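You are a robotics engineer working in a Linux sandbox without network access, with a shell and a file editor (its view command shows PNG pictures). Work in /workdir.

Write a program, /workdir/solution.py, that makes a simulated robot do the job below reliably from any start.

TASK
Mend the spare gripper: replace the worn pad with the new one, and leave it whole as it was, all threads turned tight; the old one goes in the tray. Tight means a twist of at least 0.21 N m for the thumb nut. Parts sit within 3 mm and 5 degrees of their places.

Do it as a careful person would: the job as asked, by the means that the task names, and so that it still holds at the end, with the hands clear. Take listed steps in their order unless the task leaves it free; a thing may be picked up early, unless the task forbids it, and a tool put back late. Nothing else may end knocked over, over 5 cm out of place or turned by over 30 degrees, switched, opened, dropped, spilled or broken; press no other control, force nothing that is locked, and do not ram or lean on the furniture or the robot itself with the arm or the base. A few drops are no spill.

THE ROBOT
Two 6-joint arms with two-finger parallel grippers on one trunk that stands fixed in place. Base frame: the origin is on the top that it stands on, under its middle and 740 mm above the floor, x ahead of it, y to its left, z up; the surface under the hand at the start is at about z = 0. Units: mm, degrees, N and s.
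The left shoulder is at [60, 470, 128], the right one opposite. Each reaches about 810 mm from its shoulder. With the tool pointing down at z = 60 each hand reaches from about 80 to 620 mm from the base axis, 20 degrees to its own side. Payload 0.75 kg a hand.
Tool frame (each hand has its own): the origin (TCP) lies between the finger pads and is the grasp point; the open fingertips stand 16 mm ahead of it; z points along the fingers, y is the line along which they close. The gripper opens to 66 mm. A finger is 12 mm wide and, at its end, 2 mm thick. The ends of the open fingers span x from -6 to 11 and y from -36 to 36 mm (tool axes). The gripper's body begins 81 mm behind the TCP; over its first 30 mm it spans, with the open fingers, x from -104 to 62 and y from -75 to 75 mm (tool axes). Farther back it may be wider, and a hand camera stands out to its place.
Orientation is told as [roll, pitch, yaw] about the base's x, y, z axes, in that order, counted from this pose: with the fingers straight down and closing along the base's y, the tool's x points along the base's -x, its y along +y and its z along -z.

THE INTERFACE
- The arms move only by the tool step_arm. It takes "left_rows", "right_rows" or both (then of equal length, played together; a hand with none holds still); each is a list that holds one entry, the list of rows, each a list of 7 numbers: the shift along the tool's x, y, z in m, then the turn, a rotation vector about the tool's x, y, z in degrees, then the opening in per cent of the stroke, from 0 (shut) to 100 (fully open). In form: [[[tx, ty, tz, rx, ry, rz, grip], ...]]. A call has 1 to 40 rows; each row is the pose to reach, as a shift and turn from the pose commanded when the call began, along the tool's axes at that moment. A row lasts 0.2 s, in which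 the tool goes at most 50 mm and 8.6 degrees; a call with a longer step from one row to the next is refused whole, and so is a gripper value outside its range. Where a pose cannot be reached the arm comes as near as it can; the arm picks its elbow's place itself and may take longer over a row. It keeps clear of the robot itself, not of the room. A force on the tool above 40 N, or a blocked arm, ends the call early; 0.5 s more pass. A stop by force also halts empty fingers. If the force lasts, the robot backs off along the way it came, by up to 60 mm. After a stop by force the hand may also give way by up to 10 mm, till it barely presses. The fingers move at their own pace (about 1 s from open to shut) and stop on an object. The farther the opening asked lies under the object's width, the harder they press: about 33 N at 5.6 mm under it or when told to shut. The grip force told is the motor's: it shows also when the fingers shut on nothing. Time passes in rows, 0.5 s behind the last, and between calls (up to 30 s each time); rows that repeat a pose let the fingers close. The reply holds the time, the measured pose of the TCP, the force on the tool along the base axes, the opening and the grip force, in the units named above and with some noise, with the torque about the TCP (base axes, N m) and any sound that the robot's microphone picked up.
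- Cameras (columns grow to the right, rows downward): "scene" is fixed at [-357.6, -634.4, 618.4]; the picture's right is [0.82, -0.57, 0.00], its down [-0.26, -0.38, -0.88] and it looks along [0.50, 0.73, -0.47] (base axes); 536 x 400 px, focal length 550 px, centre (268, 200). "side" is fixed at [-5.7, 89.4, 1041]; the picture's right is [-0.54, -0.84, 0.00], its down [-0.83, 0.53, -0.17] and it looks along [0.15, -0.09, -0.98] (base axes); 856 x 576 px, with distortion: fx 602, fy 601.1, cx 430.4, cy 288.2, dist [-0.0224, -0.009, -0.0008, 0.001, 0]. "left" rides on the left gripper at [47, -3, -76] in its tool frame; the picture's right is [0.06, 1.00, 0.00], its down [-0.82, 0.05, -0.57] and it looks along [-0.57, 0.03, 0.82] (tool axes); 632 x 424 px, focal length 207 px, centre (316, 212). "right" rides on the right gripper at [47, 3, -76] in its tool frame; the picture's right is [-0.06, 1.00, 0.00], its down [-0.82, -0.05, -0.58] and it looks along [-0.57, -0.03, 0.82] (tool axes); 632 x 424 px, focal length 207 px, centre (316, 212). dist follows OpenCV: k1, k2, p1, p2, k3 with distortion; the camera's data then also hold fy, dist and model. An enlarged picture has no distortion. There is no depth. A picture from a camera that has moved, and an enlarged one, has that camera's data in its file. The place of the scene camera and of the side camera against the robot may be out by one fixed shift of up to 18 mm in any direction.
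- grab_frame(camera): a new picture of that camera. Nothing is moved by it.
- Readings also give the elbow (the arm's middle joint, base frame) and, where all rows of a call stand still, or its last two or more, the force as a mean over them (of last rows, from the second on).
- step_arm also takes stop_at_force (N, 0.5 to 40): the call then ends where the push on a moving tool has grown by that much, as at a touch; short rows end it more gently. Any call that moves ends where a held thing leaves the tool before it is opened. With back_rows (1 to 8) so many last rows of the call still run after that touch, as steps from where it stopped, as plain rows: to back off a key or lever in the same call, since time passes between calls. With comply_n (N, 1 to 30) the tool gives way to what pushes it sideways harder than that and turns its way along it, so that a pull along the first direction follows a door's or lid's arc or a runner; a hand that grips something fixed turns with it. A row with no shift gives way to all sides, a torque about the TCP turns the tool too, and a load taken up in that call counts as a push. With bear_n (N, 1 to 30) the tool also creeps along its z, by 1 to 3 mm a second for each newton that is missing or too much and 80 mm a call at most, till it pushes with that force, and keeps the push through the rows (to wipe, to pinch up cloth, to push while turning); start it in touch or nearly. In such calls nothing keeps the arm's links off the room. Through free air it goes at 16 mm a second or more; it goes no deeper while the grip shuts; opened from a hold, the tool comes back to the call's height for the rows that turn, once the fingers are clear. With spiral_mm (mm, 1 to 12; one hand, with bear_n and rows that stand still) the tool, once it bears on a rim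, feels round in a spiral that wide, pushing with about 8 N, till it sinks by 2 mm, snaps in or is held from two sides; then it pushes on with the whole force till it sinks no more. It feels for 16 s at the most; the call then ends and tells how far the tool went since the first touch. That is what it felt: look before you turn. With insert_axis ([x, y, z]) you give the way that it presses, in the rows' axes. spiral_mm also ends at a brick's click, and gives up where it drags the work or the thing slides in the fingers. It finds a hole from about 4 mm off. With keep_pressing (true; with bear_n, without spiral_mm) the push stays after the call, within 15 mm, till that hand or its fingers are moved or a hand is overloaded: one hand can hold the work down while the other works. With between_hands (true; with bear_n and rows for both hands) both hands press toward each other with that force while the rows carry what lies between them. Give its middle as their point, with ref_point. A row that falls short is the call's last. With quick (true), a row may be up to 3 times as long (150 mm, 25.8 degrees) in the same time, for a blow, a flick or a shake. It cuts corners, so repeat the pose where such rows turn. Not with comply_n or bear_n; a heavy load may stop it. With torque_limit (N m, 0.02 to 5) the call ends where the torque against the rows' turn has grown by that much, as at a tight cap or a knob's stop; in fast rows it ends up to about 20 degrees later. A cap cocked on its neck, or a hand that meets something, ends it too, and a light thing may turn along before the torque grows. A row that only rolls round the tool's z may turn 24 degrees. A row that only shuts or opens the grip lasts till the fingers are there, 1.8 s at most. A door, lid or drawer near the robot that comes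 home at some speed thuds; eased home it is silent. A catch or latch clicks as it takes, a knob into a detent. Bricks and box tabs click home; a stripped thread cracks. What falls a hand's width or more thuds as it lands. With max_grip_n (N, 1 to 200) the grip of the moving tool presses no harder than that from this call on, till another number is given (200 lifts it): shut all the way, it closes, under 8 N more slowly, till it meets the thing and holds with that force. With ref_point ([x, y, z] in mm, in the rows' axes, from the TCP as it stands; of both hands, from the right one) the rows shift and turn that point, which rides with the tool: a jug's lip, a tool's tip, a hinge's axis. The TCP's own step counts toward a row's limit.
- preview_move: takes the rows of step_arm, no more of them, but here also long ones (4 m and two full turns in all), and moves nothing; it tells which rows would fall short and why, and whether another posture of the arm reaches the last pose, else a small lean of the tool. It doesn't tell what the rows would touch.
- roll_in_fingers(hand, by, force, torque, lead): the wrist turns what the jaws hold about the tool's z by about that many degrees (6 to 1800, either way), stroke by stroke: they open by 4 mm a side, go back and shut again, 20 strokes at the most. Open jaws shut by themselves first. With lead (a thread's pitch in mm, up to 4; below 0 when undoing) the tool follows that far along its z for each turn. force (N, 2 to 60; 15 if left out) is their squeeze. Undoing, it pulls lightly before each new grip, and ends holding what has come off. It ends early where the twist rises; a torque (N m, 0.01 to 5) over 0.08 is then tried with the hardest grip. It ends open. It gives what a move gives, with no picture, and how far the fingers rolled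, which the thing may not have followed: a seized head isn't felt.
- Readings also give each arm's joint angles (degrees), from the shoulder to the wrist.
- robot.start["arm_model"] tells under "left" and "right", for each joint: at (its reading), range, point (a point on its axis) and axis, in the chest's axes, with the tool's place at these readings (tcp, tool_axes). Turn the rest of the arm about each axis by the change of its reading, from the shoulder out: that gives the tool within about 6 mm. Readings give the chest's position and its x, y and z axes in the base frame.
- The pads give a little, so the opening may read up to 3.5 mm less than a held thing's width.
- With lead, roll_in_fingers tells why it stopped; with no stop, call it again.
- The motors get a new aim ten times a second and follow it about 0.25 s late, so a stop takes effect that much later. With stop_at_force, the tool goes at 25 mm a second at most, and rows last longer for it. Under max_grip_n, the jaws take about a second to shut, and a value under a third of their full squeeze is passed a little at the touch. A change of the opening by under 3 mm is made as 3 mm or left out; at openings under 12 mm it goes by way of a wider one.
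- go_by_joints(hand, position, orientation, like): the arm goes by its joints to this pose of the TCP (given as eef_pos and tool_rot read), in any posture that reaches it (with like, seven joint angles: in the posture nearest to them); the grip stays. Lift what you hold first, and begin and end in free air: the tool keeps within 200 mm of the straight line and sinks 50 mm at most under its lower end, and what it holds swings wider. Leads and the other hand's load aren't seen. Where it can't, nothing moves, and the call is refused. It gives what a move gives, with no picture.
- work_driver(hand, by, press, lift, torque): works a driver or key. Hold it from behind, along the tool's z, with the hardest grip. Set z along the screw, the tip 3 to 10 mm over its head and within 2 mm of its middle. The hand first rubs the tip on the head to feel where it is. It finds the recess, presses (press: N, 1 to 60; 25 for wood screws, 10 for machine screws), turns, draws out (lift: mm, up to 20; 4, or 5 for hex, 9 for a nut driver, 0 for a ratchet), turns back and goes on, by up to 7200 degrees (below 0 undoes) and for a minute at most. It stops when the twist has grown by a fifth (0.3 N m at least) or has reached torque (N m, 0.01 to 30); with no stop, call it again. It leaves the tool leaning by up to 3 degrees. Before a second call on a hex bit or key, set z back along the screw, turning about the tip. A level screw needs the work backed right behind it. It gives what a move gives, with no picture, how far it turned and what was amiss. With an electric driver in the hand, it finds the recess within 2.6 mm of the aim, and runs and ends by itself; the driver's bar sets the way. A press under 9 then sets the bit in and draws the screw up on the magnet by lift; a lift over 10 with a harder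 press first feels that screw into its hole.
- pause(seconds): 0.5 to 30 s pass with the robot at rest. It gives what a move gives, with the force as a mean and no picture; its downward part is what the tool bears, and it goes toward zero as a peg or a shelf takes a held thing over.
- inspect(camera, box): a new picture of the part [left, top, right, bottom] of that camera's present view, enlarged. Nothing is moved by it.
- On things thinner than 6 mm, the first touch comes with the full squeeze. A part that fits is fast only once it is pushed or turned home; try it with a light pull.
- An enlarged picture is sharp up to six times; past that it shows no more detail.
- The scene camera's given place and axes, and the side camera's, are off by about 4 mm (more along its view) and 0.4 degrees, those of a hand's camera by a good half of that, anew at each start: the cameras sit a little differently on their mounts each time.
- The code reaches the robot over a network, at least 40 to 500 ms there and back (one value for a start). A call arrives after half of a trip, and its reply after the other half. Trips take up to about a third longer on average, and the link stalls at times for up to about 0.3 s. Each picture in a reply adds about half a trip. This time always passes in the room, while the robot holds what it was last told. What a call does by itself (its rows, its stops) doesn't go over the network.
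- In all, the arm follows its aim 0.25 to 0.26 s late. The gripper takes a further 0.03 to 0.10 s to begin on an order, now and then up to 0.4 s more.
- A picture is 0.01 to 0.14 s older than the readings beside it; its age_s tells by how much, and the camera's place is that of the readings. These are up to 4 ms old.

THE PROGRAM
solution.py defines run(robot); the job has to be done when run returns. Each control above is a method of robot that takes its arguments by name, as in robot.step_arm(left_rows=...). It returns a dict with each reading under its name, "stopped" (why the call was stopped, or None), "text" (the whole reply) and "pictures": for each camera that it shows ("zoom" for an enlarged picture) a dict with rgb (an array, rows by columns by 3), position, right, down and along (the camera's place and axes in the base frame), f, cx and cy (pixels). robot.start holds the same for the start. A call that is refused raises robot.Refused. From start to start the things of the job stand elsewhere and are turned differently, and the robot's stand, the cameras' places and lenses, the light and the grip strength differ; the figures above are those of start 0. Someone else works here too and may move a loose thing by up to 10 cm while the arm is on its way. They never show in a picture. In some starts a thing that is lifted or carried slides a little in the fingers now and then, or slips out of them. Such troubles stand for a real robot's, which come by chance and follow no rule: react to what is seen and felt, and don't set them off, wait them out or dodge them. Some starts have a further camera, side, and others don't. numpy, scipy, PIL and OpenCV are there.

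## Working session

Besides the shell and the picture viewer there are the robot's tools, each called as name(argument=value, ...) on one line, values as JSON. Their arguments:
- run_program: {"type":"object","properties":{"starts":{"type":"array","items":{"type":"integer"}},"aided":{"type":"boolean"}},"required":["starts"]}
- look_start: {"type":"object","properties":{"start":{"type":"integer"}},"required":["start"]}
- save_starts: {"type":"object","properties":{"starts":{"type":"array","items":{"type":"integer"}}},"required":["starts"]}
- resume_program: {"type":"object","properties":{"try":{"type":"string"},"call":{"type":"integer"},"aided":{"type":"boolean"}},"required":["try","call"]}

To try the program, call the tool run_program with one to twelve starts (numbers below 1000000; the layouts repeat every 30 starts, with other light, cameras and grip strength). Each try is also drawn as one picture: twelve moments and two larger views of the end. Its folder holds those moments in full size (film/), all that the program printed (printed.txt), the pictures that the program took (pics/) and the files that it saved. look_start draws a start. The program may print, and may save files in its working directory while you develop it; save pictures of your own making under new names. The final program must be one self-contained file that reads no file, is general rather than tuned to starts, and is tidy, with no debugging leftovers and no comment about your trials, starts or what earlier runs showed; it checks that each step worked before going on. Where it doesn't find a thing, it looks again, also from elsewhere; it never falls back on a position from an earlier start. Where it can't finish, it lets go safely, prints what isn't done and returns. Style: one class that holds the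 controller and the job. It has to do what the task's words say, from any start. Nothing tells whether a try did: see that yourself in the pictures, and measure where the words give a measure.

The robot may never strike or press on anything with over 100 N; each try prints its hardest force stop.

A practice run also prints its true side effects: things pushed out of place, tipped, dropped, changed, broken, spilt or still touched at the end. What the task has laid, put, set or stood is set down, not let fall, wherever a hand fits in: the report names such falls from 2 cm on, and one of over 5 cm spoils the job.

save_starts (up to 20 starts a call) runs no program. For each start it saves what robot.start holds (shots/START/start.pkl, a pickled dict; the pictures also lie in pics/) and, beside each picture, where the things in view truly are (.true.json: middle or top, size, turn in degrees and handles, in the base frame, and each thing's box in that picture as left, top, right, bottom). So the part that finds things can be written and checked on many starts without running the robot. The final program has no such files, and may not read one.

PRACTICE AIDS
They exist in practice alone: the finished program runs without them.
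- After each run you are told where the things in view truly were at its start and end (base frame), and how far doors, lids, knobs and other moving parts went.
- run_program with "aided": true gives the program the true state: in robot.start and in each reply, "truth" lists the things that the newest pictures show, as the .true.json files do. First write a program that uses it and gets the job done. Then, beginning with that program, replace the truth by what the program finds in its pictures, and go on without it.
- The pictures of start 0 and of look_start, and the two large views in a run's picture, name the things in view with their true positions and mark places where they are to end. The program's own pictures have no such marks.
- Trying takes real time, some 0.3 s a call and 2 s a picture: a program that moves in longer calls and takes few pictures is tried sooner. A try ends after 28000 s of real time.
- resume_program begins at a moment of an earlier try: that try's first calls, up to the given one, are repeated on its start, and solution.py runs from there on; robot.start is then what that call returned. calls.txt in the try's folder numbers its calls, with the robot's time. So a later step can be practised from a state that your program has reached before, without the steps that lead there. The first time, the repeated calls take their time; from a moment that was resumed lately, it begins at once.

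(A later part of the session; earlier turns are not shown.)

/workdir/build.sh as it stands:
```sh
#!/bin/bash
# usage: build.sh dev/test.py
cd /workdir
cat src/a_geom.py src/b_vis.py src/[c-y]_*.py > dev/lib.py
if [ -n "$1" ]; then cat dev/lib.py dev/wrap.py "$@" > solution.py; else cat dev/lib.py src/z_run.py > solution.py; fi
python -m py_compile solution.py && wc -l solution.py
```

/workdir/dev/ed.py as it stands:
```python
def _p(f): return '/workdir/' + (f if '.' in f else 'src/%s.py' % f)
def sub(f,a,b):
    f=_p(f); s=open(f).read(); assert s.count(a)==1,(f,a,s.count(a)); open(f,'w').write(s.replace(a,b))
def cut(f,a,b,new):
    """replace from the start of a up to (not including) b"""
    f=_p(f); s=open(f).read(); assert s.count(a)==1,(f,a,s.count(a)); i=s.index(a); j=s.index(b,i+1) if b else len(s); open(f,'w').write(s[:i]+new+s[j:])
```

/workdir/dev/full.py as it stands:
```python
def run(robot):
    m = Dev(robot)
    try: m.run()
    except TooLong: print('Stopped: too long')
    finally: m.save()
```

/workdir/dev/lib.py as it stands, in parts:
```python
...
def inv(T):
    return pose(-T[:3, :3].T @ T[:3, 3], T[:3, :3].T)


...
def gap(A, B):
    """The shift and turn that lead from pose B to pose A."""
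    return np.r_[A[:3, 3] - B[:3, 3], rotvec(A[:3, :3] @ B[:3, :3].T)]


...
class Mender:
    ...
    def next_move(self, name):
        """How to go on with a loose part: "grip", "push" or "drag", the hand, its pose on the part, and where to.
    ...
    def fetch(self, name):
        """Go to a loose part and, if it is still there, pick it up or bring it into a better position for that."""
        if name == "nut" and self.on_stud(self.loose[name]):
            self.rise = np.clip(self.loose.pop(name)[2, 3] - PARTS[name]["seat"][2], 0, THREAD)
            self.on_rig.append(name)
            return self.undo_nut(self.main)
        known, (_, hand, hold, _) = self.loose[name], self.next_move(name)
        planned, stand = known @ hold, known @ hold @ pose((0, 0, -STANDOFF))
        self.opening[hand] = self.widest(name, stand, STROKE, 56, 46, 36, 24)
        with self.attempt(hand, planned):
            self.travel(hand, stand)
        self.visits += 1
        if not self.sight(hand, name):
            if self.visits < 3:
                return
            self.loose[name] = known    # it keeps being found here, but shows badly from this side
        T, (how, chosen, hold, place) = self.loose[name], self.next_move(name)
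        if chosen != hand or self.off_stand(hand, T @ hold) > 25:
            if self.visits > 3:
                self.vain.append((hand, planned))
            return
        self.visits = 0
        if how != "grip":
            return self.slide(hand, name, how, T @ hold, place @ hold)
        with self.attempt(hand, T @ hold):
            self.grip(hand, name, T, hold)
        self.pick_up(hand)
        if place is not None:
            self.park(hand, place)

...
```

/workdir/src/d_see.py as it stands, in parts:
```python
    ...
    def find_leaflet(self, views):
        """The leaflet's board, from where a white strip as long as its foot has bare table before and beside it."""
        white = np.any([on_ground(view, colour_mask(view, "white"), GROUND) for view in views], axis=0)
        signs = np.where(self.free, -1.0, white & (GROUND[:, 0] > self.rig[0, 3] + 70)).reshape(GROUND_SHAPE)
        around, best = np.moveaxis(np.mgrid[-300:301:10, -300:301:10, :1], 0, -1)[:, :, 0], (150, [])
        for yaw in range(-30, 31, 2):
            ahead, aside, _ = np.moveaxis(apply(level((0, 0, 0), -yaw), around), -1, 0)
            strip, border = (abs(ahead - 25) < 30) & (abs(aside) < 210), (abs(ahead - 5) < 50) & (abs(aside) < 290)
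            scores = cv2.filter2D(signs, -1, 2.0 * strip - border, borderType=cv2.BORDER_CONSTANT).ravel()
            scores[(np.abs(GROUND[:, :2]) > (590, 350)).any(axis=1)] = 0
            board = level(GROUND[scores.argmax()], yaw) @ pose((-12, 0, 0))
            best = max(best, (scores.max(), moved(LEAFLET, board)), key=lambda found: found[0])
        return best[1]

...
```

```bash
cd /workdir; sed -i 's/pose((-12, 0, 0))/pose((-16, 0, 0))/' src/d_see.py; grep -v "^  fit\|^===\|settle\|  zero" runs/047_start139/log.txt | cut -c1-200 | tail -90; cat src/e_plan.py
```

```text
  next_grip worn pad left DRAG 4s yaw 0 tilt 100 (array([21.05, 78.12, 20.46]), 'tilt 90')
  sight left worn pad (array([51.87, 56.12, 20.58]), 'yaw 9.2 tilt 90.0')
     truth worn pad [78.0, 49.0, 20.0] -81.0 90 mine-true [0.58 4.83 0.6 ] yaw 0.2 tilt 90.0
  next_grip worn pad left PUSH 3s yaw 0 tilt 90 (array([28.77, 96.13, 20.58]), 'tilt 90')
STEP [] held {} loose {'tray': [222.0, -244.0, 0.0], 'new pad': [64.0, 145.0, -0.0], 'nut': [80.0, -200.0, 0.0], 'keeper': [60.0, -286.0, 0.0], 'worn pad': [52.0, 56.0, 21.0]} binned False
  next_grip worn pad left PUSH 3s yaw 0 tilt 90 (array([28.77, 96.13, 20.58]), 'tilt 90')
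  sight left worn pad (array([50.47, 54.11, 21.58]), 'yaw 9.1 tilt 90.0')
     truth worn pad [78.0, 49.0, 20.0] -81.0 90 mine-true [-0.83  2.81  1.57] yaw 0.1 tilt 90.0
  next_grip worn pad left DRAG 4s yaw 0 tilt 100 (array([-10.15,  89.11,  21.58]), 'tilt 90')
STEP [] held {} loose {'tray': [222.0, -244.0, 0.0], 'new pad': [64.0, 145.0, -0.0], 'nut': [80.0, -200.0, 0.0], 'keeper': [60.0, -286.0, 0.0], 'worn pad': [50.0, 54.0, 22.0]} binned False
  next_grip worn pad left DRAG 4s yaw 0 tilt 100 (array([-10.15,  89.11,  21.58]), 'tilt 90')
  sight left worn pad (array([52.1 , 54.86, 19.81]), 'yaw 8.8 tilt 89.6')
     truth worn pad [78.0, 49.0, 20.0] -81.0 90 mine-true [ 0.79  3.43 -0.06] yaw -0.2 tilt 89.6
  next_grip worn pad left PUSH 3s yaw -0 tilt 90 (array([29.  , 94.87, 19.81]), 'tilt 90')
STEP [] held {} loose {'tray': [222.0, -244.0, 0.0], 'new pad': [64.0, 145.0, -0.0], 'nut': [80.0, -200.0, 0.0], 'keeper': [60.0, -286.0, 0.0], 'worn pad': [52.0, 55.0, 20.0]} binned False
  next_grip worn pad left PUSH 3s yaw -0 tilt 90 (array([29.  , 94.87, 19.81]), 'tilt 90')
  sight left worn pad (array([50.28, 54.17, 21.73]), 'yaw 9.0 tilt 90.0')
     truth worn pad [78.0, 49.0, 20.0] -81.0 90 mine-true [-1.02  2.84  1.73] yaw 0.0 tilt 90.0
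  next_grip worn pad left DRAG 4s yaw 0 tilt 100 (array([-10.34,  89.17,  21.73]), 'tilt 90')
STEP [] held {} loose {'tray': [222.0, -244.0, 0.0], 'new pad': [64.0, 145.0, -0.0], 'nut': [80.0, -200.0, 0.0], 'keeper': [60.0, -286.0, 0.0], 'worn pad': [50.0, 54.0, 22.0]} binned False
  next_grip worn pad left DRAG 4s yaw 0 tilt 100 (array([-10.34,  89.17,  21.73]), 'tilt 90')
  sight left worn pad (array([51.98, 54.93, 20.2 ]), 'yaw 8.7 tilt 90.0')
     truth worn pad [78.0, 49.0, 20.0] -81.0 90 mine-true [0.67 3.43 0.22] yaw -0.3 tilt 90.0
  next_grip worn pad right PUSH 3s yaw -0 tilt 90 (array([28.88, 94.95, 20.2 ]), 'tilt 90')
STEP [] held {} loose {'tray': [222.0, -244.0, 0.0], 'new pad': [64.0, 145.0, -0.0], 'nut': [80.0, -200.0, 0.0], 'keeper': [60.0, -286.0, 0.0], 'worn pad': [52.0, 55.0, 20.0]} binned False
  next_grip worn pad right PUSH 3s yaw -0 tilt 90 (array([28.88, 94.95, 20.2 ]), 'tilt 90')
  sight right worn pad (array([46.58, 52.76, 20.27]), 'yaw 9.1 tilt 90.0')
     truth worn pad [78.0, 49.0, 20.0] -81.0 90 mine-true [-4.72  1.43  0.27] yaw 0.1 tilt 90.0
  next_grip worn pad left DRAG 4s yaw -180 tilt 100 (array([21.83, 77.51, 20.27]), 'tilt 90')
STEP [] held {} loose {'tray': [222.0, -244.0, 0.0], 'new pad': [64.0, 145.0, -0.0], 'nut': [80.0, -200.0, 0.0], 'keeper': [60.0, -286.0, 0.0], 'worn pad': [47.0, 53.0, 20.0]} binned False
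  next_grip worn pad left DRAG 4s yaw -180 tilt 100 (array([21.83, 77.51, 20.27]), 'tilt 90')
  sight left worn pad None
  next_grip worn pad left DRAG 3s yaw -180 tilt 100 (array([21.83, 77.51, 20.27]), 'tilt 90')
  sink 2 [ 0.98 -0.07 -0.1   0.08 -0.35  0.  ] over floor 13.0 F [-0.6, 2.1, 5.5]
STEP [] held {} loose {'tray': [222.0, -244.0, 0.0], 'new pad': [64.0, 145.0, -0.0], 'nut': [80.0, -200.0, 0.0], 'keeper': [60.0, -286.0, 0.0]} binned False
  make_out 0.79
  locate worn pad [70.25 57.91 25.  ] (array([61.21, 64.2 , 11.71]), 'yaw 51.2 tilt 90.0') 8 [0.79, 0.71, 0.71, 0.6] cpu 15 fit 89
     truth worn pad [68.0, 62.0, 17.0] -168.0 90 mine-true [-5.81  2.38 -0.79] yaw 129.2 tilt 90.0
STEP [] held {} loose {'tray': [222.0, -244.0, 0.0], 'new pad': [64.0, 145.0, -0.0], 'nut': [80.0, -200.0, 0.0], 'keeper': [60.0, -286.0, 0.0], 'worn pad': [37.0, 59.0, 10.0]} binned False
TROUBLE 230 the worn pad lies where neither hand can take it
Trying again: the worn pad lies where neither hand can take it.
STEP [] held {} loose {'tray': [222.0, -244.0, 0.0], 'new pad': [64.0, 145.0, -0.0], 'nut': [80.0, -200.0, 0.0], 'keeper': [60.0, -286.0, 0.0]} binned False
  make_out 0.77
  locate worn pad [66.17 56.48 25.  ] (array([60.85, 63.97, 11.5 ]), 'yaw 117.4 tilt 90.0') 8 [0.78, 0.73, 0.71, 0.59] cpu 15 fit 90
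     truth worn pad [68.0, 62.0, 17.0] -168.0 90 mine-true [-6.16  2.16 -1.  ] yaw -164.6 tilt 90.0
STEP [] held {} loose {'tray': [222.0, -244.0, 0.0], 'new pad': [64.0, 145.0, -0.0], 'nut': [80.0, -200.0, 0.0], 'keeper': [60.0, -286.0, 0.0], 'worn pad': [36.0, 59.0, 10.0]} binned False
TROUBLE 243 the worn pad lies where neither hand can take it
Trying again: the worn pad lies where neither hand can take it.
STEP [] held {} loose {'tray': [222.0, -244.0, 0.0], 'new pad': [64.0, 145.0, -0.0], 'nut': [80.0, -200.0, 0.0], 'keeper': [60.0, -286.0, 0.0]} binned False
  make_out 0.77
  locate worn pad [65.36 57.88 25.  ] (array([61.01, 63.97, 11.51]), 'yaw -177.7 tilt 90.0') 8 [0.77, 0.7, 0.64, 0.61] cpu 14 fit 91
     truth worn pad [68.0, 62.0, 17.0] -168.0 90 mine-true [-6.01  2.17 -0.99] yaw -99.7 tilt 90.0
STEP [] held {} loose {'tray': [222.0, -244.0, 0.0], 'new pad': [64.0, 145.0, -0.0], 'nut': [80.0, -200.0, 0.0], 'keeper': [60.0, -286.0, 0.0], 'worn pad': [36.0, 59.0, 10.0]} binned False
TROUBLE 256 the worn pad lies where neither hand can take it
Trying again: the worn pad lies where neither hand can take it.
STEP [] held {} loose {'tray': [222.0, -244.0, 0.0], 'new pad': [64.0, 145.0, -0.0], 'nut': [80.0, -200.0, 0.0], 'keeper': [60.0, -286.0, 0.0]} binned False
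  make_out 0.76
  locate worn pad [66.34 56.82 25.  ] (array([61.1 , 64.06, 11.55]), 'yaw 176.3 tilt 90.0') 8 [0.76, 0.71, 0.69, 0.59] cpu 14 fit 92
     truth worn pad [68.0, 62.0, 17.0] -168.0 90 mine-true [-5.91  2.26 -0.95] yaw -105.7 tilt 90.0
STEP [] held {} loose {'tray': [222.0, -244.0, 0.0], 'new pad': [64.0, 145.0, -0.0], 'nut': [80.0, -200.0, 0.0], 'keeper': [60.0, -286.0, 0.0], 'worn pad': [37.0, 59.0, 10.0]} binned False
TROUBLE 269 the worn pad lies where neither hand can take it
Trying again: the worn pad lies where neither hand can take it.
STEP [] held {} loose {'tray': [222.0, -244.0, 0.0], 'new pad': [64.0, 145.0, -0.0], 'nut': [80.0, -200.0, 0.0], 'keeper': [60.0, -286.0, 0.0]} binned False
  make_out 0.77
  locate worn pad [65.85 57.33 25.  ] (array([61.05, 63.84, 11.42]), 'yaw 179.1 tilt 90.0') 8 [0.78, 0.71, 0.64, 0.57] cpu 15 fit 93
     truth worn pad [68.0, 62.0, 17.0] -168.0 90 mine-true [-5.97  2.04 -1.08] yaw -102.9 tilt 90.0
STEP [] held {} loose {'tray': [222.0, -244.0, 0.0], 'new pad': [64.0, 145.0, -0.0], 'nut': [80.0, -200.0, 0.0], 'keeper': [60.0, -286.0, 0.0], 'worn pad': [36.0, 59.0, 9.0]} binned False
TROUBLE 282 the worn pad lies where neither hand can take it
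Trying again: the worn pad lies where neither hand can take it.
STEP [] held {} loose {'tray': [222.0, -244.0, 0.0], 'new pad': [64.0, 145.0, -0.0], 'nut': [80.0, -200.0, 0.0], 'keeper': [60.0, -286.0, 0.0]} binned False
  make_out 0.75
  locate worn pad [64.74 58.07 25.  ] (array([61.06, 63.97, 11.49]), 'yaw -157.4 tilt 90.0') 8 [0.76, 0.71, 0.71, 0.59] cpu 15 fit 94
     truth worn pad [68.0, 62.0, 17.0] -168.0 90 mine-true [-5.96  2.17 -1.01] yaw -79.4 tilt 90.0
STEP [] held {} loose {'tray': [222.0, -244.0, 0.0], 'new pad': [64.0, 145.0, -0.0], 'nut': [80.0, -200.0, 0.0], 'keeper': [60.0, -286.0, 0.0], 'worn pad': [37.0, 59.0, 9.0]} binned False
TROUBLE 295 the worn pad lies where neither hand can take it
Trying again: the worn pad lies where neither hand can take it.
STEP [] held {} loose {'tray': [222.0, -244.0, 0.0], 'new pad': [64.0, 145.0, -0.0], 'nut': [80.0, -200.0, 0.0], 'keeper': [60.0, -286.0, 0.0]} binned False
  make_out 0.76
  locate worn pad [64.18 58.35 25.  ] (array([61.19, 64.  , 11.46]), 'yaw -162.7 tilt 90.0') 8 [0.77, 0.72, 0.7, 0.63] cpu 15 fit 95
     truth worn pad [68.0, 62.0, 17.0] -168.0 90 mine-true [-5.84  2.2  -1.04] yaw -84.7 tilt 90.0
STEP [] held {} loose {'tray': [222.0, -244.0, 0.0], 'new pad': [64.0, 145.0, -0.0], 'nut': [80.0, -200.0, 0.0], 'keeper': [60.0, -286.0, 0.0], 'worn pad': [37.0, 59.0, 9.0]} binned False
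TROUBLE 308 the worn pad lies where neither hand can take it
Trying again: the worn pad lies where neither hand can take it.
STEP [] held {} loose {'tray': [222.0, -244.0, 0.0], 'new pad': [64.0, 145.0, -0.0], 'nut': [80.0, -200.0, 0.0], 'keeper': [60.0, -286.0, 0.0]} binned False
  make_out 0.78
  locate worn pad [64.11 58.4  25.  ] (array([61.03, 64.04, 11.54]), 'yaw -163.3 tilt 90.0') 8 [0.78, 0.73, 0.71, 0.57] cpu 14 fit 96
     truth worn pad [68.0, 62.0, 17.0] -168.0 90 mine-true [-6.    2.25 -0.96] yaw -85.3 tilt 90.0
STEP [] held {} loose {'tray': [222.0, -244.0, 0.0], 'new pad': [64.0, 145.0, -0.0], 'nut': [80.0, -200.0, 0.0], 'keeper': [60.0, -286.0, 0.0], 'worn pad': [36.0, 59.0, 10.0]} binned False
TROUBLE 321 the worn pad lies where neither hand can take it
Stopped, because the worn pad lies where neither hand can take it. Not done: the worn pad is not in the tray; the new pad is not on the jaw; the keeper is not on the jaw; the nut is not on the jaw; th

    # ------------------------------------------------------------ planning

    def shoulder(self, hand):
        return apply(self.chest, self.model[hand]["point"][1])

    def nearest(self, place):
        return min(HANDS, key=lambda hand: np.linalg.norm(place - self.shoulder(hand)))

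    def outward(self, hand, T):
        """The level direction from the shoulder to a pose."""
        way = (T[:3, 3] - self.shoulder(hand)) * (1, 1, 0)
        return way / np.linalg.norm(way)

    def posture(self, hand, goal):
        """The true joint angles for a pose, if it leaves some joint range to spare and the arm before the trunk."""
        wrist = goal @ pose((0, 0, -200))
        if clearance(np.linspace(self.shoulder(hand), wrist[:3, 3], 30) * (1, 1, 0) + (0, 0, 300), [BEHIND_MAST]) < 55:
            return None
        way = self.outward(hand, wrist)
        angles = np.array([np.degrees(np.arctan2(way[1], way[0])) * self.model[hand]["axis"][0][2], 10, 90, 0, 80, 0])
        T, J = self.forward(hand, angles)
        angles[5] = (yaw_of(goal) - yaw_of(T)) * np.sign(J[5, 5])
        angles = self.solve(hand, goal, angles)
        if angles is None:
            return None
        angles[5] = (angles[5] + 180) % 360 - 180
        return angles if angles[2] > 20 and angles[4] > 15 and self.in_range(hand, angles, 4.0) else None

    def reaches(self, hand, goal):
        return self.posture(hand, goal) is not None

    def swing(self, hand, angles, goal, pace):
        """True joint angles to a pose with every joint turning evenly, at most pace mm apart; or None."""
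        end = self.posture(hand, goal)
        if end is None:
            return None
        speeds = np.array([self.forward(hand, q)[1] @ (end - angles) for q in np.linspace(angles, end, 9)])
        count = int(1.5 * (np.linalg.norm(speeds.reshape(-1, 2, 3), axis=2) / (pace, 7.5)).max()) + 1
        return angles + np.outer(eased(count), end - angles)

    def aloft(self, hand, T, height):
        """The pose straight above T at a height, leaning outward as far as the arm's reach asks; or None."""
        T = at_height(T, max(height, T[2, 3]))
        axis = np.cross(self.outward(hand, T), (0, 0, 1))
        poses = (twist(np.r_[0, 0, 0, axis * lean], apply(T, TIP)) @ T for lean in range(0, 41, 5))
        return next((T for T in poses if self.reaches(hand, T)), None)

    def bulk(self, hand):
        """Points on the hand and on what it holds, in the tool frame."""
        points = hand_points(max(self.now[hand + "_opening"], self.opening[hand]))
        if hand in self.held:
            name, in_hand = self.held[hand]
            points = np.vstack([points, *(s["samples"][::8] for s in moved(PARTS[name]["shape"], in_hand))])
        return points

    def over(self, hand, place, yaw, height):
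        """The pose that looks down on a place from a height, if the hand has room there; or None."""
        T = self.aloft(hand, downward(place * (1, 1, 0), yaw), height)
        return T if T is not None and clearance(apply(T, self.bulk(hand)), self.obstacles()) > 20 else None

    def viewpoints(self, hand, place):
        """Tool poses that give the hand's camera a clear sight of a place, best first."""
        found, around, shifts = [], place + 22 * np.vstack([np.eye(3)[:2], -np.eye(3)[:2]]), range(-120, 121, 30)
        for turn, x, y in itertools.product((0, 180, 90, -90), shifts, shifts):
            T = self.over(hand, place + (x, y, 0), yaw_of(self.tool(hand)) + turn, max(place[2] + 95, 160))
            if T is not None:
                view = dict(self.lens[hand], pose=T @ self.mount[hand])
                pixels, depths = project(view, around), apply(inv(view["pose"]), around)[:, 2]
                inside = (pixels > 25).all() and (pixels < np.subtract(view["rgb"].shape[1::-1], 25)).all()
                hidden = cast(view, pixels, moved(finger_shape(STROKE), T) + self.obstacles())[0] < depths - 25
                if inside and hidden.sum() < 3:
                    away = np.linalg.norm((view["pose"][:3, 3] - place)[:2])
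                    found.append((-abs(away - 55) - 40 * hidden.sum() - 30 * (turn != 0), T))
        return [T for _, T in ranked(found)]

    def routes(self, hand, here, goal):
        """Ever longer ways between two poses, each as the kind of path and the end pose of its legs."""
        yield [(self.path, goal)]
        ends = here[1, 3], goal[1, 3]
        for rise, height, detour, across in itertools.product(
                (1, 0), (130, 190, 230, 290, 340), ([], [np.mean(ends)], ends), (self.path, self.swing)):
            in_front = [(across, pose((210, y, height), goal[:3, :3])) for y in detour]
            stops = [(self.path, here)] * rise + in_front + [(across, goal)]
            yield [(way, self.aloft(hand, T, height)) for way, T in stops] + [(self.path, goal)]

    def route(self, hand, goal):
        """Send the other hand out of the way, and plan a path to a pose that keeps clear of everything known."""
        other = HANDS[hand == "left"]
        if goal is not OUTLOOKS[hand][0] and np.linalg.norm(gap(OUTLOOKS[other][0], self.tool(other))[:3]) > 60:
            self.go_home(other)
        angles, here = self.angles(hand) + self.zero[hand], self.tool(hand)
        points, solids = self.bulk(hand), [LOW_THINGS] + (ROBOT if self.rig is None else self.obstacles())
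        margins = [min(15, *(clearance(apply(T, points), [s]) - 3 for T in (here, goal))) for s in solids]
        for route in self.routes(hand, here, goal):
            path = [angles]
            for way, stop in route:
                leg = None if stop is None else way(hand, path[-1], stop, 25 if hand in self.held else 40)
                if leg is None:
                    break
                swept = np.vstack([apply(self.forward(hand, q)[0], points) for q in (*leg, *(leg[1:] + leg[:-1]) / 2)])
                if any(clearance(swept, [s]) < margin for s, margin in zip(solids, margins)):
                    break
                path += list(leg[1:]) if np.abs(leg[-1] - leg[0]).max() > 0.05 else []
            else:
        return None

    def travel(self, hand, goal):
        path = self.route(hand, goal)
        if path is None:
            raise Trouble(f"the {hand} hand has no clear way to {goal[:3, 3].round()}")
        if len(path) > 1:
            self.run_free(hand, path)

    def room(self, hand, name, T, hold, least, solids, spare=16):
        """How many mm more than least the open hand keeps from solids as it comes to grip a part at T; or 0."""
        goal, opening = T @ hold, finger_gap(name, hold) + spare
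        if np.linalg.norm(goal[:3, 3] - self.shoulder(hand)) > 780 or not clears_table(goal, opening):
            return 0
        if self.in_vain(hand, goal):
            return 0
        points = hand_points(opening)
        room = clearance(apply(goal, np.vstack([points, points - (0, 0, STANDOFF)])), solids) - least
        return room if room > 0 and all(self.reaches(hand, raised(goal, z)) for z in (0, 40)) else 0

    @contextmanager
    def attempt(self, hand, goal):
        """Remember a tool pose if the enclosed moves to it fail, so that another one is chosen next time."""
        try:
            yield
        except Trouble:
            self.vain.append((hand, goal))
            raise

    def in_vain(self, hand, goal):
        return any(hand == other and np.linalg.norm(gap(goal, T)) < 20 for other, T in self.vain)

    def widest(self, name, goal, *openings):
        """The first of some openings that leaves the hand at a pose clear of all but a part; else the last."""
        solids = self.obstacles(name)
        return next((wide for wide in openings if clearance(apply(goal, hand_points(wide)), solids) > 2), openings[-1])

    def holds(self, name, T):
        """The grasps of a part at T that have the fingers level with each other, as (awkwardness, grasp)."""
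        spin = np.degrees(np.arctan2(T[2, 1], T[2, 0])) if name == "nut" and abs(T[2, 2]) < 0.98 else 0
        ground = TABLE + [s for s in moved(BODY, self.rig) if s["corners"][:, 2].max() < middle_of(name, T)[2] - 4]
        found = []
        for yaw, tilt in itertools.product(PARTS[name]["yaws"], range(-180, 180, 15)):
            hold = grasp(name, yaw + spin, tilt)
            goal, lean = T @ hold, 180 - tilt_of(T @ hold)
            if abs(goal[2, 1]) < 0.3 and lean < 53:
                points = hand_points(finger_gap(name, hold) + 16)
                lowest = clearance(apply(goal, points[points[:, 2] > 0]), ground)
                hold = inv(T) @ raised(goal, np.clip(3 - lowest, 0, 4))
                if clearance(apply(hold, points), PARTS[name]["shape"]) > 1.5:
                    found.append((0.2 * lean + 0.2 * (40 - finger_gap(name, hold)) + 0.5 * (yaw != 90), hold))
        return sorted(found, key=lambda entry: entry[0])

    def grips(self, name, T, least, spare=16):
        """The ways to pick up a part at T, best first, as (hand, grasp)."""
        found, solids = [], self.obstacles(name)
        for hand, (awkward, hold) in itertools.product(HANDS, self.holds(name, T)):
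            room = self.room(hand, name, T, hold, least, solids, spare)
            if room:
                away, awkward = self.off_stand(hand, T @ hold), awkward + self.stretch(hand, name, hold) / 2
                found.append((min(room, 10) - awkward + 3 * (away < 25) - away / 500, hand, hold))
        return [(hand, hold) for _, hand, hold in ranked(found)]

    def stretch(self, hand, name, hold):
        """By how many degrees the elbow is too straight for fine work when a grasp has a part above its seat."""
        angles = self.posture(hand, raised(self.rig @ pose(PARTS[name]["seat"]) @ hold, 30))
        return 0 if angles is None or name == "worn pad" else max(42 - angles[2], 0)

    def off_stand(self, hand, goal):
        """How far, in mm and degrees together, the hand is from where it looks before it goes to a pose."""
        return np.linalg.norm(gap(goal @ pose((0, 0, -STANDOFF)), self.tool(hand)))

    def suits(self, hand, name, hold):
        """Whether a part can be put where it belongs with this hand and grasp."""
        if name == "worn pad":
            return "tray" not in self.loose or self.tray_place(hand, hold) is not None
        if name == "nut":
            off_axis = np.hypot(*apply(inv(hold), PARTS[name]["grip"])[:2])
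            return hand == self.main and tilt_of(hold) > 175 and off_axis < 2.8
        seat = self.rig @ pose(PARTS[name]["seat"])
        return self.room(hand, name, seat, hold, 0.5, self.obstacles(name)) > 0

    def tray_place(self, hand, hold):
        """The worn pad's pose in the middle of the tray, with the fingers opening along its length; or None."""
        tray, solids = self.loose["tray"], self.obstacles("worn pad")
        for rest in sorted(PAD["rests"], key=lambda rest: (pose(turn=rest) @ hold)[2, 2]):
            for yaw in (90, -90, 0, 180):
                yaw += yaw_of(tray) - yaw_of(pose(turn=rest) @ hold)
                T = resting("worn pad", rest, tray[:3, 3] + (0, 0, 4), yaw)
                if self.room(hand, "worn pad", T, hold, 4, solids):
                    return T
        return None

    def spots(self, name, radius):
        """Places on the table that were seen to be bare all round."""
        disc = cv2.getStructuringElement(cv2.MORPH_ELLIPSE, (2 * (radius // 10) + 1,) * 2)
        bare = cv2.erode(self.free.reshape(GROUND_SHAPE).astype(np.uint8), disc, borderValue=0).ravel() > 0
        solids = self.obstacles(name)
        return [p for p in GROUND[bare & (GROUND[:, 0] % 20 == 0) & (GROUND[:, 1] % 20 == 0)]
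                if clearance(p[None] + (0, 0, 5), solids) > radius]

    def stances(self, name, hold):
        """The ways in which a grasp can set a part on the table, as (cost, rest it comes to, turn when let go)."""
        found, spins = [], np.array([90, -90]) - yaw_of(hold) if name == "nut" else [0]
        for rest, off, spin in itertools.product(PARTS[name]["rests"], (0, 10, -10, 20, -20), spins):
            rest = pose(turn=rest) @ level((0, 0, 0), spin)
            turn = rest @ pose(turn=off * hold[:3, 1])
            goal = resting(name, turn[:3, :3], (0, 0, 2)) @ hold
            if abs(goal[2, 1]) < 0.2 and clears_table(goal, finger_gap(name, hold) + 16):
                found.append((overturn(name, rest) + abs(off), rest[:3, :3], turn[:3, :3]))
        return sorted(found, key=lambda stance: stance[0])

    def worker(self, name):
        """The hand that is nearest to where a part belongs."""
        return self.nearest(self.loose["tray"][:3, 3]) if name == "worn pad" and "tray" in self.loose else self.main

    def onward(self, name, rest):
        """A few grasps that can take a part from a rest to its place, or at least to a more upright rest."""
        holds = (hold for _, hold in self.holds(name, resting(name, rest)) if self.suits(self.worker(name), name, hold)
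                 or any(cost < overturn(name, rest) - 15 for cost, *_ in self.stances(name, hold)))
        return list(itertools.islice(holds, 6))

    def placing(self, hand, name, hold, rest, turn):
        """Where a grasp can set a part down in a stance so that the work can go on from there; or None."""
        solids, wish, wanted = self.obstacles(name), apply(self.rig, (-110, -90, 0)), self.onward(name, rest)
        for radius, least in ((50, 25), (40, 12), (30, 5)):
            spots = [p for p in self.spots(name, radius) if np.linalg.norm(p - self.shoulder(hand)) < 660]
            for spot in sorted(spots, key=lambda p: np.linalg.norm(p - wish))[:60]:
                for yaw in np.array([90, 0, -90, 180, 45, -45, 135, -135]) - yaw_of(turn @ hold[:3, :3]):
                    T, later = resting(name, turn, spot, yaw), resting(name, rest, spot, yaw)
                    if self.room(hand, name, raised(T, 2), hold, least, solids) and (not wanted or any(
                            self.room(self.worker(name), name, later, other, least, solids) for other in wanted)):
                        return T
        return None

    def slides(self, name, T):
        """The ways to slide a part into the open, best first, as (how, where the shut fingertips go, their shift).

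        They push it from behind or, less surely, press on its top and drag it.
        """
        solids, shape, top = self.obstacles(name), moved(PARTS[name]["shape"], T), apply(T, PARTS[name]["grip"])
        roof = shape[0]["planes"][shape[0]["planes"][:, 2] > 0.01]
        top[2], upward = min(zip(-(roof[:, :2] @ top[:2] + roof[:, 3]) / roof[:, 2], roof[:, 2]))
        points, found = points_on(shape), []
        least, doubt = min(clearance(points, solids), 4) - 2, 10 + 100 * (upward < 0.95) + 30 * len(self.vain)
        low, high = points[:, 2].min() + 4, points[:, 2].max()
        for way, length in itertools.product(circle(24), (35, 70)):
            swept = np.vstack([points + t * length * way for t in (0.15, 0.4, 0.7, 1)])
            if top[0] + length * way[0] > 0 and clearance(swept, solids) > least:
                tips_over = name == "keeper" and abs(way @ T[:3, 2]) > 0.85     # from its edge onto its face
                gain = clearance(top[None] + length * way, solids) + 200 * tips_over
                found.append((gain - doubt, "drag", top, length * way))
                for z in {low, max(high - 12, low)}:
                    run_up, back = 7 + 0.35 * (high - z), ((top - points[points[:, 2] > z + 5]) @ way).max()
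                    behind = np.r_[(top - (back + run_up) * way)[:2], z]
                    found.append((gain - (z - low) / 4, "push", behind, (length + run_up) * way))
        return [slide for _, *slide in ranked(found)]

    def sliding(self, name, T):
        """The best way to slide a part, as (how, hand, its pose on the part, the part's new pose); or None."""
        solids, points, middle = self.obstacles(name), hand_points(0), pose(middle_of(name, T))
        turns = ranked((-abs(lean) - self.off_stand(hand, middle @ turn) / 10, hand, turn) for hand in HANDS
                       for lean in (0, 15, -15, 30, -30, 45) for yaw in range(0, 360, 30)
                       for turn in [level((0, 0, 0), yaw) @ pose(turn=(0, 180 + lean, 0)) @ pose(-TIP)])
        for (how, tips, shift), (_, hand, turn) in itertools.product(self.slides(name, T), turns):
            goal = pose(tips) @ turn
            stops = (goal, pose(shift / 2) @ goal, pose(shift) @ goal, goal @ pose((0, 0, -STANDOFF)))
            if (all(clears_table(raised(at, 2), 0) and clearance(apply(at, points), solids) > 4 for at in stops)
                    and (how == "drag" or clearance(apply(inv(T) @ goal, points), PARTS[name]["shape"]) > 2)
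                    and all(self.reaches(hand, at) for at in stops) and not self.in_vain(hand, goal)):
                return how, hand, inv(T) @ goal, pose(shift) @ T
        return None

    def next_move(self, name):
        """How to go on with a loose part: "grip", "push" or "drag", the hand, its pose on the part, and where to.

        A part that is gripped has no such place if the grasp suits the place where it belongs.
        """
        T = self.loose[name]
        for least, spare in ((4, 16), (1.5, 8), (-3, 8)):
            slide = self.sliding(name, T) if least < 0 else None
            if slide is not None:
                return slide
            grips = self.grips(name, T, least, spare)
            for hand, hold in grips:
                if self.suits(hand, name, hold):
                    return "grip", hand, hold, None
            options = [(*stance, hand, hold) for hand, hold in grips for stance in self.stances(name, hold)]
            for _, rest, turn, hand, hold in sorted(options, key=lambda option: option[0])[:12]:
                place = self.placing(hand, name, hold, rest, turn)
                if place is not None:
                    return "grip", hand, hold, place
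        del self.loose[name]
        self.vain = []
        raise Trouble(f"the {name} lies where neither hand can take it")
```

```bash
cd /workdir/dev; PYTHONPATH=. python - <<'E'
from ed import *
sub('f_job','''        known, (_, hand, hold, _) = self.loose[name], self.next_move(name)
''','''        known, (how, hand, hold, place) = self.loose[name], self.next_move(name)
''')
sub('f_job','''        T, (how, chosen, hold, place) = self.loose[name], self.next_move(name)
        if chosen''','''        T, chosen = self.loose[name], hand
        if how != "grip" and np.linalg.norm(gap(T, known)) < 8:
            place = T @ inv(known) @ place
        else:
            how, chosen, hold, place = self.next_move(name)
        if chosen''')
E
cd ..; ./build.sh dev/full.py; cat dev/chaos.py
```

```text
1993 solution.py
def run(robot):
    m = Dev(robot); m.chaos = 4; m.rng = np.random.default_rng(int(abs(np.sum(m.now['left_eef_pos'])) * 10) + SEED); m.left_to_go = None
    try: m.run()
    except TooLong: print('Stopped: too long')
    finally: m.save()
SEED = 13
```

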